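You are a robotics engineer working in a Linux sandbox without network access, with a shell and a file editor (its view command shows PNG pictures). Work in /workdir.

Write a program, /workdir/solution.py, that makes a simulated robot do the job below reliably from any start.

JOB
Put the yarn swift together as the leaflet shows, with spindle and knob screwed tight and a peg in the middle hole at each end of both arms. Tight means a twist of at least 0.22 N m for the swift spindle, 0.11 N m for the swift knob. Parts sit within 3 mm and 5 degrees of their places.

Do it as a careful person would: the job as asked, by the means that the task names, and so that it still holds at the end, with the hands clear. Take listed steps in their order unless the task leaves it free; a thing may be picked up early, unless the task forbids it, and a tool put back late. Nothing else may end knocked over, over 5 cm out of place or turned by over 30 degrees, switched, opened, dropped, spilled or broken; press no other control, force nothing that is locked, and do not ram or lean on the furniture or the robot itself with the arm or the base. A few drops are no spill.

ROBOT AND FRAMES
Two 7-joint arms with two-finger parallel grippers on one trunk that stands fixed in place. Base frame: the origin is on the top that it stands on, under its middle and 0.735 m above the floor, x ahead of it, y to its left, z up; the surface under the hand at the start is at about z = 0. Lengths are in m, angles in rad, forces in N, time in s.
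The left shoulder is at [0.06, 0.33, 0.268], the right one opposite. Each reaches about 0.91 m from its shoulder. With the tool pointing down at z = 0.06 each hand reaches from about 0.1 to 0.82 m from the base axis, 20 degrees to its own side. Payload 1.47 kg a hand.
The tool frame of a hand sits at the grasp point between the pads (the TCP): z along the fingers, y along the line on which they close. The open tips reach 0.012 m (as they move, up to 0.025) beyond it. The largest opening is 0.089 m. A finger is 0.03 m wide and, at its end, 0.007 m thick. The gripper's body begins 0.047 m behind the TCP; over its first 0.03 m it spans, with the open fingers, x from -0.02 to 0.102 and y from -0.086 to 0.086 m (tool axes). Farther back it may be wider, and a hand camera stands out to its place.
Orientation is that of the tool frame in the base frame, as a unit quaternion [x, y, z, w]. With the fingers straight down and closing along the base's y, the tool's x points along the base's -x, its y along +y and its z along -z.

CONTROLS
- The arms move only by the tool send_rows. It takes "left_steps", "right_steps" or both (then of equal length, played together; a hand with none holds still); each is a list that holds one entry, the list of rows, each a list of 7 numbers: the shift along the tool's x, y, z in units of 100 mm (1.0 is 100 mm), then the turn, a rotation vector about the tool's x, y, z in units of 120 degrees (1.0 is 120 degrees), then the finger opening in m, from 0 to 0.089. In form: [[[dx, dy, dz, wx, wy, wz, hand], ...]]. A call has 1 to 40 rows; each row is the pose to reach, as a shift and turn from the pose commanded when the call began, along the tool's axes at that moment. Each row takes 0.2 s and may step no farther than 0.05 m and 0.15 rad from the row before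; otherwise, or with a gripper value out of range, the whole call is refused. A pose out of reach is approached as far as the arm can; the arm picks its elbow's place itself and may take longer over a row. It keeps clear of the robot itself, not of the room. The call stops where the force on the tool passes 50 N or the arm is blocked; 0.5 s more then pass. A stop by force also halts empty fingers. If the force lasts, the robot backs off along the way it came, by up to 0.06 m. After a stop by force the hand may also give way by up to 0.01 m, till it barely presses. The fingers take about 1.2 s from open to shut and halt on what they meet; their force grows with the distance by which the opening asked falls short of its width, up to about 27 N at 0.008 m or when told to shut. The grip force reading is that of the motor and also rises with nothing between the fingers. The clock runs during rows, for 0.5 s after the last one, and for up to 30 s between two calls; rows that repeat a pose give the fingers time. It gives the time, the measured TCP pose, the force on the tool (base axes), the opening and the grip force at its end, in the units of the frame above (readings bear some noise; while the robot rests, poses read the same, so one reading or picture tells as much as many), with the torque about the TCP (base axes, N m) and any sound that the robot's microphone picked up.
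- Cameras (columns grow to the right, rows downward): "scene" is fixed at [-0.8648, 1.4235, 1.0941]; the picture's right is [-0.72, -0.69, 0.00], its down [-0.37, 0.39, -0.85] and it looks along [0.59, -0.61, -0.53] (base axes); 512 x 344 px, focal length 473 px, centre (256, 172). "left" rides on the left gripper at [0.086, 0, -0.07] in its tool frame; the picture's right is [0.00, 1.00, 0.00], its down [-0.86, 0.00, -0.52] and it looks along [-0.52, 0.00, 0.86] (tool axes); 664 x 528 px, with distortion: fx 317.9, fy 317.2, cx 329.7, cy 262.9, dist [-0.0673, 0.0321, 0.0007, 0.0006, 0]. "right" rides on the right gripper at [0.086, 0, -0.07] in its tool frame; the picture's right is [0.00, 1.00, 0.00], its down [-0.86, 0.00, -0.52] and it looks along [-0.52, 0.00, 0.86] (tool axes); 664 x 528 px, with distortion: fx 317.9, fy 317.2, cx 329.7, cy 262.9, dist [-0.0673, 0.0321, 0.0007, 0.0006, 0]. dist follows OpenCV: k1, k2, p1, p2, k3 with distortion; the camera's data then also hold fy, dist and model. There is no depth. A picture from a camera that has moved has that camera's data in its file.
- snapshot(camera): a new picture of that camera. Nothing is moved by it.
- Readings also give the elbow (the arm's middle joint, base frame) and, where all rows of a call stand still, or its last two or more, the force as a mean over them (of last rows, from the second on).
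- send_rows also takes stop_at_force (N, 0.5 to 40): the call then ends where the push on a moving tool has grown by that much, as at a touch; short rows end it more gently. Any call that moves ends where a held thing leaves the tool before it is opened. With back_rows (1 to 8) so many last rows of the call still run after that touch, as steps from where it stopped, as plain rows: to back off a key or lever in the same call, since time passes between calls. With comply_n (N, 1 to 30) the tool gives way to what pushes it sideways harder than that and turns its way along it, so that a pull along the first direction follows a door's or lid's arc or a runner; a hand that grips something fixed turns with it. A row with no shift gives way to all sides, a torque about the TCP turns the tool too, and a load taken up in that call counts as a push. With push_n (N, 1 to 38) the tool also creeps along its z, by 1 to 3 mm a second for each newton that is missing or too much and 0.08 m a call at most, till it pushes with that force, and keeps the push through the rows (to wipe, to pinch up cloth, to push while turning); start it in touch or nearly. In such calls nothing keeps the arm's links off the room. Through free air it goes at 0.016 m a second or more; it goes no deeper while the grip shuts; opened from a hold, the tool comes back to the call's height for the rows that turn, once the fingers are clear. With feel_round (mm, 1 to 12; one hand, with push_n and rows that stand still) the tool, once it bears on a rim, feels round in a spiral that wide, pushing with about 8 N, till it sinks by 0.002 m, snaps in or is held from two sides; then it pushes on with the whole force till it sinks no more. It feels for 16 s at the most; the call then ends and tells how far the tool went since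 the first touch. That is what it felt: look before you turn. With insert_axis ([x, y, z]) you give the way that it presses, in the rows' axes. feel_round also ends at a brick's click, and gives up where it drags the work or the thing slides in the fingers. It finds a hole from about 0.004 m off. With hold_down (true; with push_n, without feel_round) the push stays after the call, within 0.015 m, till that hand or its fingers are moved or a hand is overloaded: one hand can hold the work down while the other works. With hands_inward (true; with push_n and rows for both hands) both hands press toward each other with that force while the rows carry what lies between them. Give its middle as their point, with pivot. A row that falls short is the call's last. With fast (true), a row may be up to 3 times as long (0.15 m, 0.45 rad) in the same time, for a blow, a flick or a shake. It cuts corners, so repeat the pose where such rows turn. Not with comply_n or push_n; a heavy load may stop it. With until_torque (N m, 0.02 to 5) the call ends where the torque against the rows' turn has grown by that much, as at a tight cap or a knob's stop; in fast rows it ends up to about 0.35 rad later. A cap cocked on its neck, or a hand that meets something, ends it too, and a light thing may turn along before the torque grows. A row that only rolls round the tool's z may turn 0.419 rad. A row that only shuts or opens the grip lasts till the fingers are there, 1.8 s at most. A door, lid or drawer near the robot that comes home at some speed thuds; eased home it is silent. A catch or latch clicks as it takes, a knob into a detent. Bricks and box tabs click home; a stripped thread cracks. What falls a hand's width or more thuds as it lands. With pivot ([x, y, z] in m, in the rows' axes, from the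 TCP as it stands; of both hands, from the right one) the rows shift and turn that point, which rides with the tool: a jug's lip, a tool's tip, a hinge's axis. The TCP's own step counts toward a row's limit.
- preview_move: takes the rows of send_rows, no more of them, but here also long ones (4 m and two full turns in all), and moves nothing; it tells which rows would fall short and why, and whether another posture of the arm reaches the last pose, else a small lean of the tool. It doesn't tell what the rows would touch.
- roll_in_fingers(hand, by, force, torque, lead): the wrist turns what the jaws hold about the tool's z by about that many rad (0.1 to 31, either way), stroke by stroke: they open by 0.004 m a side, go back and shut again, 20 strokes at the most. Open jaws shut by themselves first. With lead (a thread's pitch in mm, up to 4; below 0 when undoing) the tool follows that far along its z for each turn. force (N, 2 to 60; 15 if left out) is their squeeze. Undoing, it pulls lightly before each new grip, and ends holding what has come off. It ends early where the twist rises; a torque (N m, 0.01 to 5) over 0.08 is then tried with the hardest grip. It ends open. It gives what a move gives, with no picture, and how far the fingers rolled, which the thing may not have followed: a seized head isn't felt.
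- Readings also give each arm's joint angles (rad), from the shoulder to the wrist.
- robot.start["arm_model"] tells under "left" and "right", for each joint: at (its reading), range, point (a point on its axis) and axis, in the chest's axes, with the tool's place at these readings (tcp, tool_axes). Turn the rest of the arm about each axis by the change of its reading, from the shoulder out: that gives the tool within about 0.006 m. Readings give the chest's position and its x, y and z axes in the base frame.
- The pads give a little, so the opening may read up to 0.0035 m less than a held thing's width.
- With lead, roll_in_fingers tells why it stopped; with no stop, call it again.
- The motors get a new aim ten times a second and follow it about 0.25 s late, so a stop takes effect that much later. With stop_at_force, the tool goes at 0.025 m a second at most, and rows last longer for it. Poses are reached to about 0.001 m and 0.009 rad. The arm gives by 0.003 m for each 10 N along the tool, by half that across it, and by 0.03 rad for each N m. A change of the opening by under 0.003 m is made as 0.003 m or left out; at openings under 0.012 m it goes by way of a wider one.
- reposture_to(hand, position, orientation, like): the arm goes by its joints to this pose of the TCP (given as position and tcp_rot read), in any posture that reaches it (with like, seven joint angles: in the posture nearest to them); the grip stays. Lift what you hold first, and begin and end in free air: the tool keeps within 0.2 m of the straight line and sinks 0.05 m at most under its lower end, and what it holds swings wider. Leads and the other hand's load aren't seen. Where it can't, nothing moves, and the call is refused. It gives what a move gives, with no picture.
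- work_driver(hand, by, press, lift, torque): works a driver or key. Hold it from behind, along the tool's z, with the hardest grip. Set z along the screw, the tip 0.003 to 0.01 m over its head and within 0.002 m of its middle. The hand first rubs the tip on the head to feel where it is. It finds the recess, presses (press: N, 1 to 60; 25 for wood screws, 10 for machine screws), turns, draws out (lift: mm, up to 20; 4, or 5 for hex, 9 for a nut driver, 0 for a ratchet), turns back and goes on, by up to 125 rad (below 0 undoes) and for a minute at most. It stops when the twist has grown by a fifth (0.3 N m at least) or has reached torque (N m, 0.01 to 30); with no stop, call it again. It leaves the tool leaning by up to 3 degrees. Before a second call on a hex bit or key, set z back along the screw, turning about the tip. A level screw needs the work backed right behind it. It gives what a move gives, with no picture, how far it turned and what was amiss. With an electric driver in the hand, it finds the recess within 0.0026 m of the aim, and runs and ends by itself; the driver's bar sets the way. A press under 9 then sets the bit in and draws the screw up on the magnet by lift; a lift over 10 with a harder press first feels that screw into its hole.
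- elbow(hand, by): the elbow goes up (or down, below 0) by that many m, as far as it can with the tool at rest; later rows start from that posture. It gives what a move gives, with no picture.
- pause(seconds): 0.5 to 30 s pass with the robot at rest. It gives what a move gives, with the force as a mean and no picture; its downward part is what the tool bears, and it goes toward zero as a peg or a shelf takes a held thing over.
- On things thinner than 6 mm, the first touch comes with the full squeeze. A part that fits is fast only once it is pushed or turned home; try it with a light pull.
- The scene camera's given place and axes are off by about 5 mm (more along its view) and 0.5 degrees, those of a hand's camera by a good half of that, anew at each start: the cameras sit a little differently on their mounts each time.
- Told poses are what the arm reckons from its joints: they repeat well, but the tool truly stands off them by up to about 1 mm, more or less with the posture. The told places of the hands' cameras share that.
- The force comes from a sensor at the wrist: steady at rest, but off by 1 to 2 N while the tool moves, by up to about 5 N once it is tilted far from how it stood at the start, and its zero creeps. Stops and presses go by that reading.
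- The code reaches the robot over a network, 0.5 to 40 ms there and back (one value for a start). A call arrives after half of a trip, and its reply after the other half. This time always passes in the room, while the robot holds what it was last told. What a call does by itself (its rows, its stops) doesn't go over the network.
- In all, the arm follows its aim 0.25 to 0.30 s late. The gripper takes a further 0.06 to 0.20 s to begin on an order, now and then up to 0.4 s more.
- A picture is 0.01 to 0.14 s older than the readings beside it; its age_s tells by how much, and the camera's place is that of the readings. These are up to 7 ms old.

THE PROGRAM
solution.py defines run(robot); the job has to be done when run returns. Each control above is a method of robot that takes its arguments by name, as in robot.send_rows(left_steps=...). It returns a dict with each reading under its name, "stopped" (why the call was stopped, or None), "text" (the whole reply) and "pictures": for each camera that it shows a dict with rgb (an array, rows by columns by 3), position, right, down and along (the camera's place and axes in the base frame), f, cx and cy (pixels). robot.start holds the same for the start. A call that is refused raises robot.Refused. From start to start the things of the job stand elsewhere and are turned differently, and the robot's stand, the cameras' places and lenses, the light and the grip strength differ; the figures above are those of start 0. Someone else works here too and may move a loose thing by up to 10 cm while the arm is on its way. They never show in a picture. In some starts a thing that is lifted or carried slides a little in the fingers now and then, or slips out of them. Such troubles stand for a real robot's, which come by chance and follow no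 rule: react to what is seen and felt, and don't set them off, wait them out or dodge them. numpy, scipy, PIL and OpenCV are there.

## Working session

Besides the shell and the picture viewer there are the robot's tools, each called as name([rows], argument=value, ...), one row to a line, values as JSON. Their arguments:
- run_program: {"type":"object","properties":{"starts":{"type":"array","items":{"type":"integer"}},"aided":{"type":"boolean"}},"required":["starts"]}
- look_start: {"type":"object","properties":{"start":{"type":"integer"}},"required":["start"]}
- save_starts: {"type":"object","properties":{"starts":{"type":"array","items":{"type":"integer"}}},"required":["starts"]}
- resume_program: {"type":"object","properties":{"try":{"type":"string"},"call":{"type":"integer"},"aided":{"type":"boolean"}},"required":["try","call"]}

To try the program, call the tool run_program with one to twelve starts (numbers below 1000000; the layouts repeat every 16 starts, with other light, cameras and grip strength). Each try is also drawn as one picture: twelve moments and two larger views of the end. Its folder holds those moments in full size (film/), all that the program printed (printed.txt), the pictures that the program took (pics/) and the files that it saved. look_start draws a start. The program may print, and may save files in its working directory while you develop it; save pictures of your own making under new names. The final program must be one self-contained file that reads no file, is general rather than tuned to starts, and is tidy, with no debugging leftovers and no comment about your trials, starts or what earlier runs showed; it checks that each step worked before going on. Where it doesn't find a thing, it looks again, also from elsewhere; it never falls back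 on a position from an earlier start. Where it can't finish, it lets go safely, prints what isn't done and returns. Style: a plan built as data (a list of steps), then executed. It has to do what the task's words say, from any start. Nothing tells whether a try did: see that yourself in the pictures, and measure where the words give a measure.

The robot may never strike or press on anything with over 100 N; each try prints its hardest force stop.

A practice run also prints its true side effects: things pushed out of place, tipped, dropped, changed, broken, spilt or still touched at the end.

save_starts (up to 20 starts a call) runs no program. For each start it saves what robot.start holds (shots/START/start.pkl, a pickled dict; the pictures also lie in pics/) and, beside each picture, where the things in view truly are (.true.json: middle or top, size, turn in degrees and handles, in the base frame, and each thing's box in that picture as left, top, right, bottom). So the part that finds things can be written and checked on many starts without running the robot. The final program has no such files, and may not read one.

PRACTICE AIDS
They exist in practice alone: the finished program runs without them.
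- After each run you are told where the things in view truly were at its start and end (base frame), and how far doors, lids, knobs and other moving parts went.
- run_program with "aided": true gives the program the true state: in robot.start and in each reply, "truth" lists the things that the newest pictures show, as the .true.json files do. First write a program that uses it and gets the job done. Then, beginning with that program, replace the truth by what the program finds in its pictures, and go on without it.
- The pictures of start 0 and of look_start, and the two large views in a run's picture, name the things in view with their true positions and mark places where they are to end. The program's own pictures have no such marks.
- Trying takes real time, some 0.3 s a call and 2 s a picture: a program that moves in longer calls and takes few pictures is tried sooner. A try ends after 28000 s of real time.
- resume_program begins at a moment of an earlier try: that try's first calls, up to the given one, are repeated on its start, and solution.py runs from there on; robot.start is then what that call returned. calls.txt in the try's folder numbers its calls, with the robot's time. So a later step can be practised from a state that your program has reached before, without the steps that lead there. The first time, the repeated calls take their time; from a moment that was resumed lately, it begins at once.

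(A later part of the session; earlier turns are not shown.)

```bash
cd /workdir && wc -l src/*.py && cat src/a_geom.py src/b_see.py
```

```text
  192 src/a_geom.py
  258 src/b_see.py
  183 src/c_find.py
  195 src/d_hand.py
  249 src/e_work.py
  153 src/f_job.py
 1230 total
"""Put the yarn swift together.

The hand cameras find the parts and measure them by fitting their known outlines to the pictures.
Grasps and paths are checked against a height map of what was seen, and every fit is made by feel.
PLAN, at the end of the file, lists the steps; run() carries them out.  Units: m, rad, N, N m.
"""
import functools
import itertools
import math
from dataclasses import dataclass, replace

import cv2
import numpy as np
from scipy.spatial.transform import Rotation

PI = math.pi
inv = np.linalg.inv
norm = np.linalg.norm


class Setback(Exception):
    """Something did not go as meant; the message tells what was seen or felt."""


# ---------------------------------------------------------------- poses (4 x 4 matrices)

def pose(place=(0, 0, 0), turn=(0, 0, 0)):
    result = np.eye(4)
    result[:3, :3] = cv2.Rodrigues(np.array(turn, float))[0]
    result[:3, 3] = place
    return result


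def shift(x=0.0, y=0.0, z=0.0):
    return pose((x, y, z))


def about(x=0.0, y=0.0, z=0.0):
    return pose(turn=(x, y, z))


def apply(frame, points):
    """Points given in a frame, or in each of a stack of frames, as seen from outside."""
    return np.asarray(points) @ np.swapaxes(frame[..., :3, :3], -1, -2) + frame[..., None, :3, 3]


def placed(frame, place):
    return shift(*(place - frame[:3, 3])) @ frame


def turn_of(frame):
    return Rotation.from_matrix(frame[:3, :3]).as_rotvec()


def apart(a, b):
    """Distance and angle between two poses."""
    return norm(a[:3, 3] - b[:3, 3]), norm(turn_of(inv(a) @ b))


def wrap(angle, period=2 * PI):
    return (angle + period / 2) % period - period / 2


def heading(vector):
    return math.atan2(vector[1], vector[0])


def lean(axis):
    """The shortest turn that takes the vertical to this axis."""
    pivot = np.array([-axis[1], axis[0], 0.0])
    size = norm(pivot)
    return pivot / size * math.atan2(size, axis[2]) if size > 1e-9 else np.array([PI * (axis[2] < 0), 0, 0])


def tilt(frame):
    return norm(lean(frame[:3, 2]))


def levelled(frame, share=1.0):
    """The frame with that share of its tilt taken out."""
    return placed(pose(turn=-share * lean(frame[:3, 2])) @ frame, frame[:3, 3])


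DOWN = about(y=PI)


def tool(yaw, pitch=0.0):
    """The tool pointing down; a negative pitch leans the wrist toward the camera's side."""
    return about(z=yaw) @ about(y=pitch) @ DOWN


def between(start, end, share):
    return shift(*share * (end - start)[:3, 3]) @ start @ about(*share * turn_of(inv(start) @ end))


def line(start, end, step, turn_step=0.13):
    """Poses along the straight way from one pose to another."""
    distance, angle = apart(start, end)
    count = max(1, math.ceil(distance / step), math.ceil(angle / turn_step))
    return [between(start, end, k / count) for k in range(1, count + 1)]


# ---------------------------------------------------------------- the parts

# A paint is two colour directions; going into a thing, the colour grows along one of them.
PAINTS = {
    'red': ((1.0, -1.2, 0.0), (1.0, -1.2, 0.0)),
    'pale': ((0.4, 0.9, -0.6), (0.4, 0.9, -0.6)),
    'white': ((0.0, 0.1, 0.9), (-0.8, 0.0, 0.8)),
    'steel': ((0.0, 0.2, 0.6), (-0.8, 0.0, 0.6)),
    'green': ((-0.9, 0.4, 0.0), (-0.9, 0.4, 0.0)),
    'bore': ((-0.4, -0.4, -0.2), (-0.4, -0.4, -0.2)),
    'crease': ((0.4, 0.3, 0.1), (-0.4, -0.3, -0.1)),
}


def box(xs, ys, zs):
    return np.array(list(itertools.product(xs, ys, zs)), float)


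def circle(radius, z, x=0.0, count=36):
    angles = np.arange(count) * 2 * PI / count
    return np.column_stack([x + radius * np.cos(angles), radius * np.sin(angles), np.full(count, z)])


def lathe(*profile):
    return np.vstack([circle(radius, z) for radius, z in profile])


@dataclass(frozen=True, eq=False)
class Shape:
    """A part, upright as in the finished swift, with its origin in the middle of the face it sits on."""
    solids: tuple           # convex pieces: (corners, paint)
    bores: tuple = ()       # holes seen from above: (x, z, radius), the middle one first
    width: float = 0.0      # between the fingers
    height: float = 0.0     # of the piece that is gripped
    length: float = 0.0     # of a bar, along x; 0 for a round part
    notch_up: bool = False

    @property
    def corners(self):
        return np.vstack([corners for corners, _ in self.solids])


def bar(length, width, height, paint, notch_up, bore, peg_holes=()):
    sides, gap = (-width / 2, width / 2), width / 2 + 0.0004
    whole, notched = ((0, height / 2), (height / 2, height))[::1 if notch_up else -1]
    solids = [box((end * gap, end * length / 2), sides, notched) for end in (-1, 1)]
    solids.append(box((-length / 2, length / 2), sides, whole))
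    bores = [(0.0, height / 2 if notch_up else height, bore)]
    bores += [(end * x, height, 0.005) for end in (-1, 1) for x in peg_holes]
    return Shape(tuple((solid, paint) for solid in solids), tuple(bores), width, height, length, notch_up)


PEG_HOLES = (0.11, 0.145, 0.18)
LOWER_FOOT = bar(0.24, 0.032, 0.022, 'red', True, 0.0035)
UPPER_FOOT = bar(0.24, 0.032, 0.022, 'red', False, 0.0043)
LOWER_ARM = bar(0.4, 0.028, 0.018, 'pale', True, 0.0043, PEG_HOLES)
UPPER_ARM = bar(0.4, 0.028, 0.018, 'pale', False, 0.0043, PEG_HOLES)
RING = Shape(((lathe((0.0144, 0), (0.015, 0.0006), (0.015, 0.0074), (0.0144, 0.008)), 'white'),),
             ((0.0, 0.007, 0.0043),), 0.03, 0.008)
KNOB = Shape(((lathe((0.014, 0), (0.016, 0.002), (0.016, 0.022), (0.014, 0.024)), 'red'),), (), 0.032, 0.024)
SPINDLE = Shape(((lathe((0.0157, 0), (0.017, 0.0013), (0.017, 0.0231), (0.0157, 0.0244)), 'red'),
                 (lathe((0.0022, -0.0165), (0.0032, -0.0155), (0.0032, 0)), 'steel'),
                 (lathe((0.0034, 0.0244), (0.0034, 0.068), (0.0024, 0.069)), 'steel')), (), 0.034, 0.0244)
PEG = Shape(((lathe((0.0088, 0), (0.0073, 0.078)), 'red'),
             (lathe((0.0073, 0.076), (0.01, 0.079), (0.01, 0.082), (0.0082, 0.0855)), 'red'),
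             (lathe((0.0038, -0.016), (0.0047, -0.015), (0.0047, 0)), 'red')), (), 0.016, 0.085)
BOARD_TOP, RACK_TOP, LEAFLET_TOP = 0.009, 0.027, 0.275
BOARD = Shape(((box((-0.46, 0.46), (-0.15, 0.15), (0, BOARD_TOP)), 'green'),), (), 0.3, BOARD_TOP, 0.92)
RACK = Shape(((box((-0.09, 0.09), (-0.016, 0.016), (0, 0.018)), 'pale'),), (), 0.032, 0.018, 0.18)
BLOCK = Shape(((box((-0.018, 0.018), (-0.018, 0.018), (0, 0.018)), 'pale'),), ((0.0, 0.018, 0.0045),),
              0.036, 0.018, 0.036)


@dataclass(eq=False)
class Part:
    name: str
    shape: Shape
    pose: np.ndarray = None     # None while it is not known
    mounted: bool = False

    @property
    def middle(self):
        return apply(self.pose, [(0, 0, self.shape.height / 2)])[0]

    def at(self, frame):
        return replace(self, pose=frame)

    def contains(self, point):
        local, corners = apply(inv(self.pose), [point])[0], self.shape.corners
        return bool(((local > corners.min(0)) & (local < corners.max(0))).all())
# ---------------------------------------------------------------- pictures

SHOULDERS = {'left': np.array([0.06, 0.33, 0.268]), 'right': np.array([0.06, -0.33, 0.268])}
COLUMNS = [(*shoulder[:2], 0.064) for shoulder in SHOULDERS.values()] + [(0.03, 0.0, 0.05)]   # x, y, radius


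def finger_reach(opening):
    """How far the finger tips stand beyond the TCP."""
    return float(np.interp(opening, (0.03, 0.04, 0.05, 0.07, 0.089), (0.025, 0.024, 0.0229, 0.0186, 0.0121)))


def finger_boxes(opening):
    """The fingers and their links in the tool's frame, as (xs, ys, zs)."""
    inner, tip = opening / 2, finger_reach(opening)
    pieces = ((0.015, 0.007, 0.0, 0.02), (0.015, 0.013, 0.018, 0.04), (0.018, 0.024, 0.036, 0.06),
              (0.018, 0.045, 0.055, 0.085))
    return [((-wide, wide), (side * inner, side * (inner + thick)), (tip - end, tip - start))
            for side in (-1, 1) for wide, thick, start, end in pieces]


class View:
    """A picture of a hand camera.  mount is that camera's correction: a shift and a turn in its own axes."""

    def __init__(self, picture, mount, tcp, opening):
        self.image = cv2.GaussianBlur(picture['rgb'].astype(np.float32), (0, 0), 0.7)
        axes = np.column_stack([picture['right'], picture['down'], picture['along']])
        self.told = pose(picture['position'], Rotation.from_matrix(axes).as_rotvec())
        self.focal = np.array([picture['f'], picture.get('fy', picture['f'])])
        self.centre = np.array([picture['cx'], picture['cy']])
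        self.distortion = picture.get('dist', (0, 0, 0, 0, 0))
        self.mount, self.tcp, self.opening = mount, tcp, opening
        self.refresh()

    def refresh(self):
        """Take up the present correction, and mask what the gripper hides."""
        self.camera = self.told @ pose(self.mount[:3], self.mount[3:])
        self.free = np.ones(self.image.shape[:2], np.uint8)
        for piece in finger_boxes(self.opening):
            self.paint(self.free, apply(self.tcp, box(*piece)), 0)
        self.free[-50:] = 0
        self.free = cv2.erode(self.free, np.ones((5, 5), np.uint8), borderValue=0)

    def paint(self, image, corners, value):
        if self.depth(corners).min() > 0.005:
            cv2.fillConvexPoly(image, cv2.convexHull(self.project(corners).round().astype(np.int32)), value)

    def depth(self, points):
        return (points - self.camera[:3, 3]) @ self.camera[:3, 2]

    def rays(self, points):
        local = (points - self.camera[:3, 3]) @ self.camera[:3, :3]
        return local[..., :2] / np.maximum(local[..., 2:], 0.005)

    def project(self, points):
        k1, k2, p1, p2, k3 = self.distortion
        x, y = np.moveaxis(self.rays(points), -1, 0)
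        r = np.minimum(x * x + y * y, 2.5)
        gain = 1 + r * (k1 + r * (k2 + r * k3))
        bent = [x * gain + 2 * p1 * x * y + p2 * (r + 2 * x * x), y * gain + 2 * p2 * x * y + p1 * (r + 2 * y * y)]
        return np.stack(bent, -1) * self.focal + self.centre

    def sample(self, image, pixels):
        """Values of an image at a 2-d array of pixel places; 0 outside it."""
        return cv2.remap(image, pixels.clip(-9, 9999).astype(np.float32), None, cv2.INTER_LINEAR)

    def shows(self, pixels):
        return self.sample(self.free, pixels) > 0


# ---------------------------------------------------------------- fitting outlines

FLAT = (0.01, 0.01, 0.0003, 0.002, 0.002, 0.2)      # how far a pose may be off: x, y, z and turns about them
LEANING = (0.01, 0.01, 0.004, 0.3, 0.3, 0.2)
MOUNTED = (0.005, 0.005, 0.001, 0.002, 0.002, 0.1)
BETWEEN_FINGERS = (0.003, 0.003, 0.0005, 0.005, 0.005, 0.03)
IN_FINGERS = (0.002, 0.001, 0.001, 0.01, 0.05, 0.01)    # along and about the tool's axes
MOUNT_SLACK = (0.003, 0.003, 0.005, 0.006, 0.006, 0.006)
PICTURE_DRIFT = 1.0                                 # pixels


class Silhouette:
    """The outline of a convex solid in a view."""

    def __init__(self, view, corners, paint):
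        rays = view.rays(corners)
        order = cv2.convexHull((rays * 1000).astype(np.float32), returnPoints=False).ravel()
        sides = np.roll(rays[order], -1, 0) - rays[order]
        self.corners, self.paint, self.top = corners[order], paint, corners[:, 2].max()
        self.depths = np.maximum(view.depth(self.corners), 0.005)
        self.lengths = norm(sides, axis=1) + 1e-12
        self.normals = np.column_stack([sides[:, 1], -sides[:, 0]]) / self.lengths[:, None]
        self.offsets = (rays[order] * self.normals).sum(1)

    def points(self, spacing):
        """Points of the solid, evenly spread along the outline, and its outward normals there."""
        ends = np.concatenate([[0], np.cumsum(np.minimum(self.lengths, 3))])
        along = np.arange(spacing / 2, ends[-1], spacing)
        side = np.searchsorted(ends, along) - 1
        following = (side + 1) % len(self.corners)
        share = (along - ends[side]) / np.diff(ends)[side]
        near, far = (1 - share) / self.depths[side], share / self.depths[following]
        share = (far / (near + far))[:, None]
        return self.corners[side] * (1 - share) + self.corners[following] * share, self.normals[side]

    def covers(self, rays):
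        return (rays @ self.normals.T - self.offsets).max(1) < 0


def silhouettes(view, part):
    return [Silhouette(view, apply(part.pose, corners), paint) for corners, paint in part.shape.solids]


BORDER, CREASE, FAINT = 0, -1, -2       # labels of outline points; k > 0 is the rim of the kth bore


def outline(view, part, own, foreign):
    """Where a part should show edges: points, outward normals, paints and labels."""
    shape, pixel, to_part = part.shape, 1 / view.focal[0], inv(part.pose)
    facing = np.sign(apply(to_part, [view.camera[:3, 3]])[0, 2])
    pieces = []
    for solid, (corners, paint) in zip(own, shape.solids):
        covers = [each for each in own if each is not solid] + foreign
        pieces.append((solid, 4 * pixel, FAINT if paint == 'steel' else BORDER, covers, None))
        if paint != 'steel' and shape is not BOARD:
            face = corners[facing * corners[:, 2] > (facing * corners[:, 2]).max() - 0.0015]
            pieces.append((Silhouette(view, apply(part.pose, face), 'crease'), 4 * pixel,
                           CREASE if shape.length else FAINT, covers, solid))
    for label, (x, z, radius) in enumerate(shape.bores, 1):
        rim = Silhouette(view, apply(part.pose, circle(radius, z, x)), 'bore')
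        pieces.append((rim, rim.lengths.sum() / 16, label, foreign, None))
    found = []
    for piece, spacing, label, covers, within in pieces:
        points, normals = piece.points(spacing)
        if len(points):
            keep = view.shows(view.project(points)[None])[0] & (view.depth(points) > 0.02)
            rays, out = view.rays(points), 1.5 * pixel * normals
            for cover in covers:
                keep &= ~(cover.covers(rays + out) & (cover.paint == piece.paint))
                keep &= ~((cover.covers(rays + out) | cover.covers(rays - out)) & (cover.top > points[:, 2] + 0.001))
            if within is not None:
                keep &= within.covers(rays + 2 * out)
            if shape.length and shape is not BOARD:     # a bar's lower edges are lost in its shadow
                keep &= np.abs(apply(to_part, points)[:, 2] - shape.height * (facing < 0)) > 0.001
            count = keep.sum()
            found.append((points[keep], normals[keep], np.tile(PAINTS[piece.paint], (count, 1, 1)),
                          np.full(count, label), np.full(count, piece.paint in ('bore', 'crease'))))
    return [np.concatenate(column) for column in zip(*found)]


def find_edges(view, pixels, normals, paints, by_brightness, reach):
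    """Offset and strength of the likeliest edge along each normal, within reach pixels."""
    steps = np.arange(-reach - 2, reach + 2.01, 0.5)
    lines = pixels[:, None] + steps[None, :, None] * normals[:, None]
    across = (normals[:, ::-1] * (-1, 1))[:, None]
    colour = sum(view.sample(view.image, lines + k * across) for k in (-1.2, 0, 1.2)) / 3
    slope = np.einsum('nsc,npc->nsp', colour[:, :-2] - colour[:, 2:], paints).max(2)
    free = view.shows(lines)
    peak = free[:, :-2] & free[:, 2:] & (slope >= np.roll(slope, 1, 1)) & (slope > np.roll(slope, -1, 1))
    peak[:, [0, -1]] = False
    index, steps = np.arange(1, len(steps) - 1), steps[1:-1]
    inner, outer = (colour[:, (index + k).clip(0, len(index) + 1)] + 4 for k in (-3, 3))
    light_in, light_out = inner.sum(2, keepdims=True), outer.sum(2, keepdims=True)
    change = norm(inner / light_in - outer / light_out, axis=2) + 0.08 * np.abs(np.log(light_in / light_out))[..., 0]
    score = np.where(by_brightness[:, None], slope, change * np.sqrt((slope / 12).clip(0, 1)))
    best = (score * peak * np.exp(-0.6 * (steps / reach) ** 2)).argmax(1).clip(1, len(steps) - 2)
    rows = np.arange(len(best))
    before, at, after = (slope[rows, best + k] for k in (-1, 0, 1))
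    offset = steps[best] + (0.25 * (before - after) / np.minimum(before - 2 * at + after, -1e-6)).clip(-0.3, 0.3)
    return offset, at * peak[rows, best]


@dataclass
class Fit:
    parts: list         # at their fitted poses
    marks: np.ndarray   # per outline point: view, part, label, whether on an edge, whether red just inside

    def share(self, view=None, part=None, label=None):
        """The share of the chosen outline points that lie on an edge."""
        marks = self.marks[(self.marks[:, 2] != FAINT) | (self.marks[:, 3] > 0)]
        for column, wanted in enumerate((view, part, label)):
            if wanted is not None:
                marks = marks[marks[:, column] == wanted]
        return marks[:, 3].sum() / max(len(marks), 12)

    @property
    def quality(self):
        """From 0 to 1: how well the first part fits, by its edges, its middle hole and its colour."""
        shape, own = self.parts[0].shape, self.marks[(self.marks[:, 1] == 0) & (self.marks[:, 2] == BORDER)]
        edges = (self.share(part=0) + max((self.share(view, 0) for view in set(own[:, 0])), default=0)) / 2
        red = own[:, 4].sum() / max(len(own), 1)
        plausible = red > 0.3 if shape.solids[0][1] == 'red' else red < 0.6
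        return (0.6 * edges + 0.4 * self.share(part=0, label=1) if shape.bores else edges) * (1 if plausible else 0.5)

    @property
    def pose(self):
        return self.parts[0].pose


def fit(parts, views, slack, frame=None, swing=0.0, reach=8, others=(), mount=None):
    """Move the parts as one body, about the frame's origin and axes, till their outlines lie on the views' edges.

    Bars may also swing singly about the frame's z.  Others only hide things.  A given mount is fitted as well.
    The unknowns are: the body's pose, the swings, a small drift of each picture, and the mount.
    """
    frame = parts[0].pose if frame is None else frame
    local = [inv(frame) @ part.pose for part in parts]
    swings = [max(swing * bool(part.shape.length), 1e-7) for part in parts]
    drifts = [PICTURE_DRIFT if len(views) > 1 else 1e-3] * 2 * len(views)
    slack = np.concatenate([slack, swings, drifts, MOUNT_SLACK if mount is not None else []])
    state = np.concatenate([np.zeros(6 + len(swings) + len(drifts)), mount if mount is not None else []])
    drift = state[6 + len(swings):][:len(drifts)].reshape(-1, 2)
    hiding = [[solid for other in others for solid in silhouettes(view, other)] for view in views]

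    def moved():
        body = frame @ pose(state[:3], state[3:6])
        return body, [part.at(body @ about(z=state[6 + k]) @ local[k]) for k, part in enumerate(parts)]

    marks = np.zeros((0, 5), int)
    for span in [r for r in (20, 14, 11, 8, 6, 4) if r <= reach] + [3, 2, 2]:
        body, now = moved()
        rows, edges, labels, reds = [], [], [], []
        for v, view in enumerate(views):
            solids = [silhouettes(view, part) for part in now]
            for k, part in enumerate(now):
                foreign = hiding[v] + [solid for j, group in enumerate(solids) if j != k for solid in group]
                edge = outline(view, part, solids[k], foreign)
                if not edge or len(edge[0]) < 3:
                    continue
                points, normals, paints, label, by_brightness = edge
                pixels = view.project(points)
                pull = ((view.project(points + 1e-5 * np.eye(3)[:, None]) - pixels) * normals).sum(2).T / 1e-5
                twist = np.cross(points - body[:3, 3], pull) @ body[:3, :3]
                row = [pull @ frame[:3, :3], twist, twist[:, 2:] * (np.arange(len(parts)) == k),
                       np.kron(np.arange(len(views)) == v, normals)]
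                if mount is not None:
                    axes = view.camera[:3, :3]
                    row += [-pull @ axes, -np.cross(points - view.camera[:3, 3], pull) @ axes]
                rows.append(np.hstack(row))
                edges.append(find_edges(view, pixels + drift[v], normals, paints, by_brightness, span))
                labels += [(v, k, each) for each in label]
                inside = view.sample(view.image, (pixels + drift[v] - 2.5 * normals)[None])[0] + 3
                reds += list(inside[:, 0] > 1.35 * inside[:, 1])
        if not rows:
            break
        rows, (offset, strength) = np.vstack(rows), np.hstack(edges)
        step = np.zeros(len(state))
        for round_ in range(6):
            scale = max(0.6, span / (1 + round_) / 1.5)
            weight = ((strength - 2) / 8).clip(0, 1) / (1 + ((offset - rows @ step) / scale) ** 2) ** 2 / (2 * scale) ** 2
            step = np.linalg.solve(rows.T @ (rows * weight[:, None]) + np.diag(slack ** -2.0),
                                   rows.T @ (weight * offset) - state / slack ** 2)
        state += step
        marks = np.column_stack([labels, (np.abs(offset - rows @ step) < 1.3) & (strength > 4), reds])
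        if mount is not None:
            mount[:] = state[-6:]
            for view in views:
                view.refresh()
    return Fit(moved()[1], marks)
```

```bash
cd /workdir && cat src/c_find.py src/d_hand.py
```

```text
# ---------------------------------------------------------------- finding things

CELL = 0.002    # of the maps
UPRIGHT, LYING = np.eye(4), about(y=PI / 2)
RESTS = {SPINDLE: [LYING], PEG: [UPRIGHT], KNOB: [UPRIGHT]}


def disc(diameter):
    cells = int(diameter / CELL) | 1
    return cv2.getStructuringElement(cv2.MORPH_ELLIPSE, (cells, cells))


def spread(views, points):
    """What the views show at a grid of points, as maps of how red, green, white and hole-like it is there."""
    total, weights = np.zeros((4, *points.shape[:2]), np.float32), np.full(points.shape[:2], 1e-3, np.float32)
    for view in views:
        clear = view.free.copy()
        for x, y, radius in COLUMNS:
            view.paint(clear, lathe((radius, 0), (radius - 0.015, 0.08)) + (x, y, 0), 0)
        pixels, depth = view.project(points), view.depth(points)
        weight = (view.sample(clear, pixels) * (depth > 0.03) / (depth ** 2 + 0.01)).astype(np.float32)
        if weight.any():
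            red, green, blue = np.log(np.moveaxis(view.sample(view.image, pixels), -1, 0) + 3)
            total += weight * np.stack([((red - green - 0.22) / 0.15).clip(0, 1) * (blue - green > -0.85),
                                        ((green - red - 0.02) / 0.08).clip(0, 1) * (green > blue),
                                        cv2.morphologyEx(blue, cv2.MORPH_TOPHAT, disc(0.042)).clip(0, 0.5) * 2,
                                        cv2.morphologyEx(green, cv2.MORPH_BLACKHAT, disc(0.016)).clip(0, 0.7) / 0.7])
            weights += weight
    maps = dict(zip(('red', 'green', 'white', 'bore'), total / weights))
    return dict(maps, steel=maps['white'])


def grid(low, high):
    """Points at height 0; rows go along y and columns along x."""
    x, y = np.meshgrid(np.arange(low[0], high[0], CELL), np.arange(low[1], high[1], CELL))
    return np.stack([x, y, np.zeros_like(x)], -1)


def fill(image, corners, origin, value):
    """Draw the plan of a convex solid into a map whose first cell lies at origin."""
    cells = ((corners[:, :2] - origin) / CELL * 16).round().astype(np.int32)
    cv2.fillConvexPoly(image, cv2.convexHull(cells), value, shift=4)


def templates(shape, frame):
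    """Kernels, by kind of map, that answer to the shape lying so, with its middle over the origin."""
    half = math.ceil(np.abs(apply(frame, shape.corners)[:, :2]).max() / CELL) + 6
    masks, whole = {}, np.zeros((2 * half + 1,) * 2, np.uint8)
    for corners, paint in shape.solids:
        for mask in (masks.setdefault(paint, np.zeros_like(whole)), whole):
            fill(mask, apply(frame, corners), -half * CELL, 1)
    margins = {paint: cv2.dilate(mask, disc(0.018)) * (1 - whole) for paint, mask in masks.items()}
    if shape.bores and frame[2, 2] > 0.9:
        masks['bore'] = np.zeros_like(whole)
        for x, z, radius in shape.bores:
            fill(masks['bore'], apply(frame, circle(radius - 0.0015, z, x)), -half * CELL, 1)
        margins['bore'] = whole * (1 - cv2.dilate(masks['bore'], disc(0.008)))
    return {paint: (mask / mask.sum() - 0.8 * margins[paint] / margins[paint].sum()).astype(np.float32)
            for paint, mask in masks.items() if paint != 'pale'}


def squared(part):
    """The nearest pose in which the part stands or lies squarely on the table, the board or the rack."""
    up = part.pose[2, :3]
    if part.shape.length or abs(up[2]) > 0.7:
        rest = np.sign(up) * (np.abs(up) == np.abs(up).max())
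    else:
        rest = up * (1, 1, 0)
    frame = pose(part.middle, -lean(part.pose[:3, :3] @ rest)) @ shift(*-part.middle) @ part.pose
    if part.shape is PEG and rest[2] > 0.5:
        return shift(z=RACK_TOP - frame[2, 3]) @ frame
    lowest = apply(frame, part.shape.corners)[:, 2].min()
    return shift(z=BOARD_TOP * (lowest > BOARD_TOP / 2) - lowest) @ frame


def measure(part, views, others=(), reach=8):
    """The best fit of a loose part near its pose; it is taken to lean only where that fits clearly better."""
    def attempt(frame, slack, span):
        guess = part.at(frame)
        return fit([guess], views, slack, shift(*guess.middle), reach=span, others=others)

    free, retries = attempt(part.pose, LEANING, reach), []
    if 0.2 < free.quality < 0.8 and part.shape.length:
        retries = [squared(free.parts[0]) @ shift(x) for x in (-0.016, -0.008, 0.008, 0.016)]
    elif 0.2 < free.quality < 0.8 and part.shape in (RING, KNOB):
        retries = [pose(free.parts[0].middle, (0.55 * math.cos(way), 0.55 * math.sin(way), 0))
                   @ shift(z=-part.shape.height / 2) for way in np.arange(6) * PI / 3]
    free = max([free] + [attempt(frame, LEANING, 6) for frame in retries], key=lambda each: each.quality)
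    square = attempt(squared(free.parts[0]), FLAT, 6)
    return square if square.quality > free.quality - (0.02 if part.shape.length else 0.08) else free


class Scene:
    """What is known of the table: the board and the things on and around it."""

    def __init__(self, parts):
        self.parts = {part.name: part for part in parts}
        self.board = None

    def known(self, *without):
        return [part for part in self.parts.values()
                if part.pose is not None and part.name not in [other.name for other in without]]

    def off_board(self, points):
        """How far points lie outside the board's edge; below 0 on the board."""
        local = apply(inv(self.board.pose), points)
        return (np.abs(local[..., :2]) - (BOARD.length / 2, BOARD.width / 2)).max(-1)

    def ground(self, points):
        return BOARD_TOP * (self.off_board(points) < 0)

    def leaflet(self, points):
        """The height to keep above for the leaflet, which leans back from the board's far edge."""
        local = apply(inv(self.board.pose), points)
        beyond = local[..., 1] - BOARD.width / 2 - 0.012
        return (beyond * 1.4).clip(0, LEAFLET_TOP) * (np.abs(local[..., 0]) < 0.36)

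    def find_board(self, views):
        """The board's x runs along it to the right, and its y away from the robot."""
        points = grid((-0.2, -0.9), (0.8, 0.9)) + (0, 0, BOARD_TOP)
        green = cv2.morphologyEx((spread(views, points)['green'] > 0.5).astype(np.uint8), cv2.MORPH_OPEN, disc(0.02))
        _, patches, sizes, _ = cv2.connectedComponentsWithStats(cv2.dilate(green, disc(0.07)))
        cells = points[(patches == sizes[1:, cv2.CC_STAT_AREA].argmax() + 1) & (green > 0)] if green.any() else []
        if len(cells) * CELL ** 2 < 0.3 * BOARD.length * BOARD.width:
            raise Setback('the green board is not in the pictures')
        middle, size, angle = cv2.minAreaRect(cells[:, :2].astype(np.float32))
        yaw = wrap(math.radians(angle) + PI / 2 * (size[0] < size[1]) + PI / 2, PI) - PI / 2
        guess = Part('board', BOARD, pose((*middle, 0), (0, 0, yaw)))
        self.board = fit([guess], views, FLAT, reach=14, others=self.known()).parts[0]

    def candidates(self, part, rest, views, around, radius):
        """Poses, best first, at which the maps look like the part resting so."""
        area = apply(self.board.pose, box((-0.68, 0.68), (-0.45, 0.3), (0,)))[:, :2]
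        low, high = area.min(0), area.max(0)
        if around is not None:
            margin = radius + part.shape.length / 2 + 0.05
            low, high = np.maximum(low, around[:2] - margin), np.minimum(high, around[:2] + margin)
        if (high - low).min() < 0.05:
            return []
        points, frame = grid(low, high), rest @ shift(z=-part.shape.height / 2)
        frame = shift(z=-apply(frame, part.shape.corners)[:, 2].min()) @ frame
        floor, upright = self.ground(points), rest[2, 2] > 0.9
        feature = part.shape.bores[-1][1] if part.shape.bores else 0.93 * part.shape.height
        level = apply(frame, [(0, 0, feature if upright else part.shape.height / 2)])[0, 2]
        maps = spread(views, points + (floor + level)[..., None] * (0, 0, 1))
        taken = (self.leaflet(points) > 0.02).astype(np.uint8)
        for other in self.known(part):
            for corners, _ in other.shape.solids:
                fill(taken, apply(other.pose, corners), low, 1)
        extent = norm(apply(frame, part.shape.corners)[:, :2], axis=1).max()
        if part.shape.length:
            yaws = np.arange(0, PI, 0.006 / extent)
        else:
            yaws = [0.0] if abs(rest[2, 2]) > 0.9 else np.arange(0, 2 * PI, 0.008 / extent)
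        best, which = np.full(floor.shape, -9.0, np.float32), np.zeros(floor.shape)
        maps = {paint: each * (1 - taken) for paint, each in maps.items()}
        for yaw in yaws:
            score = sum(cv2.filter2D(maps[paint], -1, kernel, borderType=cv2.BORDER_CONSTANT)
                        for paint, kernel in templates(part.shape, about(z=yaw) @ frame).items())
            which[score > best] = yaw
            best = np.maximum(best, score)
        peaks = (best == cv2.dilate(best, disc(0.03))) & (best > 0.2) & (taken == 0)
        if around is not None:
            peaks &= norm(points[..., :2] - around[:2], axis=2) < radius
        order = np.argsort(2 * self.off_board(points[peaks]).clip(0) - best[peaks])[:8]
        return [pose(point + (0, 0, z), (0, 0, yaw)) @ frame
                for point, z, yaw in zip(points[peaks][order], floor[peaks][order], which[peaks][order])]

    def search(self, part, views, around=None, radius=0.2):
        """The best fit of the part in the views, however it rests; None if it is not there."""
        others, best = self.known(part), None
        rests = RESTS.get(part.shape, [UPRIGHT])
        for frame in (frame for rest in rests for frame in self.candidates(part, rest, views, around, radius)):
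            guess = part.at(frame)
            near = sorted((view for view in views if view.shows(view.project(guess.middle)[None, None]).all()),
                          key=lambda view: norm(view.camera[:3, 3] - guess.middle))[:3]
            found = measure(guess.at(squared(guess)), near, others, 6)
            if found.quality > (best.quality if best else 0.55) and not any(
                    other.contains(found.parts[0].middle) for other in others):
                best = found
                if best.quality > 0.88:
                    break
        return best
# ---------------------------------------------------------------- room to move

GRIPPER_BOXES = [((-0.02, 0.102), (-0.05, 0.05), (-0.077, -0.047)), ((-0.04, 0.11), (-0.06, 0.06), (-0.12, -0.077)),
                 ((-0.05, 0.05), (-0.06, 0.06), (-0.3, -0.12))]
FULL_OPENING = 0.089


def surface(sides, spacing):
    """Points all over the faces of a box."""
    points = box(*(np.linspace(*side, math.ceil(abs(side[1] - side[0]) / spacing) + 1) for side in sides))
    return points[((points == points.min(0)) | (points == points.max(0))).any(1)]


@functools.lru_cache
def gripper_points(opening):
    return np.vstack([surface(sides, 0.008) for sides in finger_boxes(opening)]
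                     + [surface(sides, 0.017) for sides in GRIPPER_BOXES])


class Terrain:
    """The heights of all that stands on the table, each thing widened by a margin."""
    ORIGIN, SIZE = np.array([-0.4, -1.1]), np.array([700, 1100])

    def __init__(self, scene, margin, *without):
        self.scene = scene
        solids = [apply(part.pose, corners) for part in scene.known(*without) for corners, _ in part.shape.solids]
        for x, y, radius in COLUMNS:
            solids += [circle(radius - margin, 0.012) + (x, y, 0), circle(radius - 0.012 - margin / 2, 0.5) + (x, y, 0)]
        heights = np.zeros(self.SIZE[::-1], np.float32)
        for solid in sorted(solids, key=lambda solid: solid[:, 2].max()):
            fill(heights, solid, self.ORIGIN, solid[:, 2].max())
        self.heights = cv2.dilate(heights, disc(2 * margin))

    def clearance(self, points):
        """The least height of the points over what is under them."""
        if self.scene.board is None:
            return points[..., 2].min(-1) - LEAFLET_TOP
        cells = ((points[..., :2] - self.ORIGIN) / CELL).round().astype(int).clip(0, self.SIZE - 1)
        floor = np.maximum(self.scene.ground(points), self.scene.leaflet(points))
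        return (points[..., 2] - np.maximum(floor, self.heights[cells[..., 1], cells[..., 0]])).min(-1)


# ---------------------------------------------------------------- a hand

TWIST_RANGE = (-2 * PI + 0.25, -0.25)   # of the tool's yaw against the arm's azimuth
GIVE = np.array([0.00015, 0.00015, 0.0003])     # how the arm yields along the tool's axes, per N


class Hand:
    """One arm with its gripper and camera.  aim is the commanded pose, tcp the measured one."""

    def __init__(self, robot, side):
        self.robot, self.side, self.shoulder = robot, side, SHOULDERS[side]
        self.outward = 1 if side == 'left' else -1
        self.mount = np.zeros(6)
        self.load = self.grip = self.taken_at = None    # the part held, its pose in the tool's frame, the tool's then
        self.read(robot.start)
        self.aim, self.opening = self.tcp, FULL_OPENING

    def read(self, reply):
        def reading(name):
            return np.array(reply[f'{self.side}_{name}'])
        self.tcp = pose(reading('position'), Rotation.from_quat(reading('tcp_rot')).as_rotvec())
        self.force, self.torque, self.width = reading('wrist_force'), reading('ft_torque'), float(reading('width'))
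        self.twist = self.outward * reading('joint angles')[6] - PI

    def look(self):
        reply = self.robot.snapshot(camera=self.side)
        return View(reply['pictures'][self.side], self.mount, self.tcp, self.width)

    # Poses round the shoulder: radius, azimuth, height, twist, and the tool's lean about two level axes.

    def polar(self, frame, twist=-PI):
        offset = frame[:3, 3] - self.shoulder
        azimuth = heading(offset)
        turned = about(z=-azimuth) @ frame @ DOWN
        leaning = lean(turned[:3, 2])
        yaw = heading((pose(turn=-leaning) @ turned)[:3, 0])
        return np.array([norm(offset[:2]), azimuth, frame[2, 3], twist + wrap(yaw - twist), *leaning[:2]])

    def unpolar(self, radius, azimuth, height, twist, lean_x=0.0, lean_y=0.0):
        return (shift(*self.shoulder[:2], height) @ about(z=azimuth) @ shift(radius)
                @ about(lean_x, lean_y) @ tool(twist))

    def arc(self, start, end):
        change = end - start
        length = norm([change[0], change[1] * max(start[0], end[0]), change[2]])
        turn = (norm(change[4:]) + abs(change[1] + change[3])
                + abs(change[1]) * max(norm(start[4:]), norm(end[4:])))
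        count = math.ceil(max(length / 0.04, turn / 0.13) - 1e-6)
        return [self.unpolar(*(start + change * k / count)) for k in range(1, count + 1)]

    def strain(self, frame):
        """A guess at how awkward a pose is for the arm; infinite where it is plainly out of reach."""
        wrist = apply(frame, [(0, 0, -0.3)])[0] - self.shoulder
        near, far, twist = norm(wrist[:2]), norm(wrist), self.polar(frame)[3]
        if near < 0.175 or far > 0.725 or not TWIST_RANGE[0] < twist < TWIST_RANGE[1]:
            return math.inf
        return max(0.26 - near, 0) * 8 + max(far - 0.6, 0) * 8 + 0.02 * (twist + PI) ** 2

    def body(self):
        """Points of the gripper and its load, in the tool's frame."""
        if self.load is None:
            return gripper_points(self.opening)
        corners = self.load.shape.corners
        return np.vstack([gripper_points(round(self.width, 3)),
                          apply(self.grip, surface(np.column_stack([corners.min(0), corners.max(0)]), 0.012))])

    def route(self, goal, terrain):
        """Poses to the goal: straight up, across as low as the terrain allows, and straight down."""
        start, end, body = self.polar(self.aim, self.twist), self.polar(goal), self.body()
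        far = norm((self.aim - goal)[:2, 3]) > 0.05 or norm(end[3:] - start[3:]) > 0.5
        first, last = (np.array([max(each[0], 0.27 * far), *each[1:]]) for each in (start, end))
        swept = np.eye(6)[3] * (last[1] - first[1])
        detours = [[], [np.r_[first[:3], last[3:]] + swept], [np.r_[last[:3], first[3:]] - swept],
                   [np.r_[0.36, (first[1:] + last[1:]) / 2]]]
        ways = []
        for detour in detours[:4 if far else 1]:
            if all(TWIST_RANGE[0] < each[3] < TWIST_RANGE[1] for each in detour):
                stops = np.array([start, first, *detour, last, end]) * (1, 1, 0, 1, 1, 1)
                needs = [0.018 - terrain.clearance(apply(np.array([self.unpolar(*a)] + self.arc(a, b)), body)).min()
                         for a, b in zip(stops, stops[1:])]
                stops[:, 2] = np.max([needs[:1] + needs, needs + needs[-1:],
                                      [start[2]] * 2 + [min(start[2], end[2])] * len(detour) + [end[2]] * 2], axis=0)
                ways.append((max(needs) + 0.02 * len(detour), [start, *stops, end]))
        height, stops = min(ways, key=lambda way: way[0])
        if height > 0.4:
            raise Setback(f'the {self.side} hand has no clear way')
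        return [each for a, b in zip(stops, stops[1:]) for each in self.arc(a, b)] + [goal]

    def rows(self, poses, opening):
        rows, last = [], np.zeros(3)
        for step in inv(self.aim) @ np.array(poses):
            turn = turn_of(step)
            last = min((turn * (1 + laps * 2 * PI / max(norm(turn), 1e-9)) for laps in (0, -1, 1, -2)),
                       key=lambda each: norm(each - last))
            rows.append([*map(float, step[:3, 3] / 0.1), *map(float, last / (2 * PI / 3)), float(opening)])
        return {self.side + '_steps': [rows]}

    def reaches(self, poses):
        poses = poses[::-math.ceil(len(poses) / 36)][::-1]
        try:
            return self.robot.preview_move(**self.rows(poses, self.opening))['text'].startswith('every row is in reach')
        except self.robot.Refused:
            return False

    def send(self, poses, **options):
        """One call through the poses.  Returns whether it was stopped."""
        reply = self.robot.send_rows(**self.rows(poses, self.opening), **options)
        self.read(reply)
        (distance, angle), (miss, turn_miss) = apart(self.aim, poses[-1]), apart(poses[-1], self.tcp)
        lost = reply['stopped'] or miss > 0.005 or turn_miss > 0.05
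        trust = 1.0 if lost else min(1.0, 10 * distance + angle)
        self.aim = between(poses[-1], self.tcp, trust)
        if self.load is not None:
            self.load.pose = self.tcp @ self.grip
            if self.width < self.load.shape.width - 0.007:
                name, self.load = self.load.name, None
                raise Setback(f'the {name} slipped out of the {self.side} hand')
        return bool(reply['stopped'])

    def play(self, poses):
        """Go through the poses in free air and come to rest."""
        poses = poses + poses[-1:] * 2
        for k in range(0, len(poses), 22):
            chunk = poses[k:k + 22]
            if self.send(chunk) or apart(self.tcp, chunk[-1])[0] > 0.012 or apart(self.tcp, chunk[-1])[1] > 0.1:
                raise Setback(f'the {self.side} hand was held up on its way')

    def glide(self, goal, step=0.03):
        self.play(line(self.aim, goal, step))

    def rise(self, by, step=0.02):
        self.glide(shift(z=by) @ self.aim, step)

    def lower(self, height, force, step):
        """Go straight down to that height, or till the force grows by that much.  Returns whether it touched."""
        goal = shift(z=height - self.aim[2, 3]) @ self.aim
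        poses = line(self.aim, goal, step)
        for k in range(0, len(poses), 40):
            if self.send(poses[k:k + 40], stop_at_force=force):
                self.aim = shift(z=self.tcp[2, 3] - height) @ goal
                return True
        return False

    def set_opening(self, opening):
        if opening != self.opening:
            self.opening = opening
            self.send([self.aim])

    def ease(self, free_force):
        """Give way till the force reads as it did in free air."""
        axes = self.tcp[:3, :3]
        self.send([shift(*axes @ (GIVE * ((self.force - free_force) @ axes))) @ self.aim] * 2)
        self.aim = self.tcp
```

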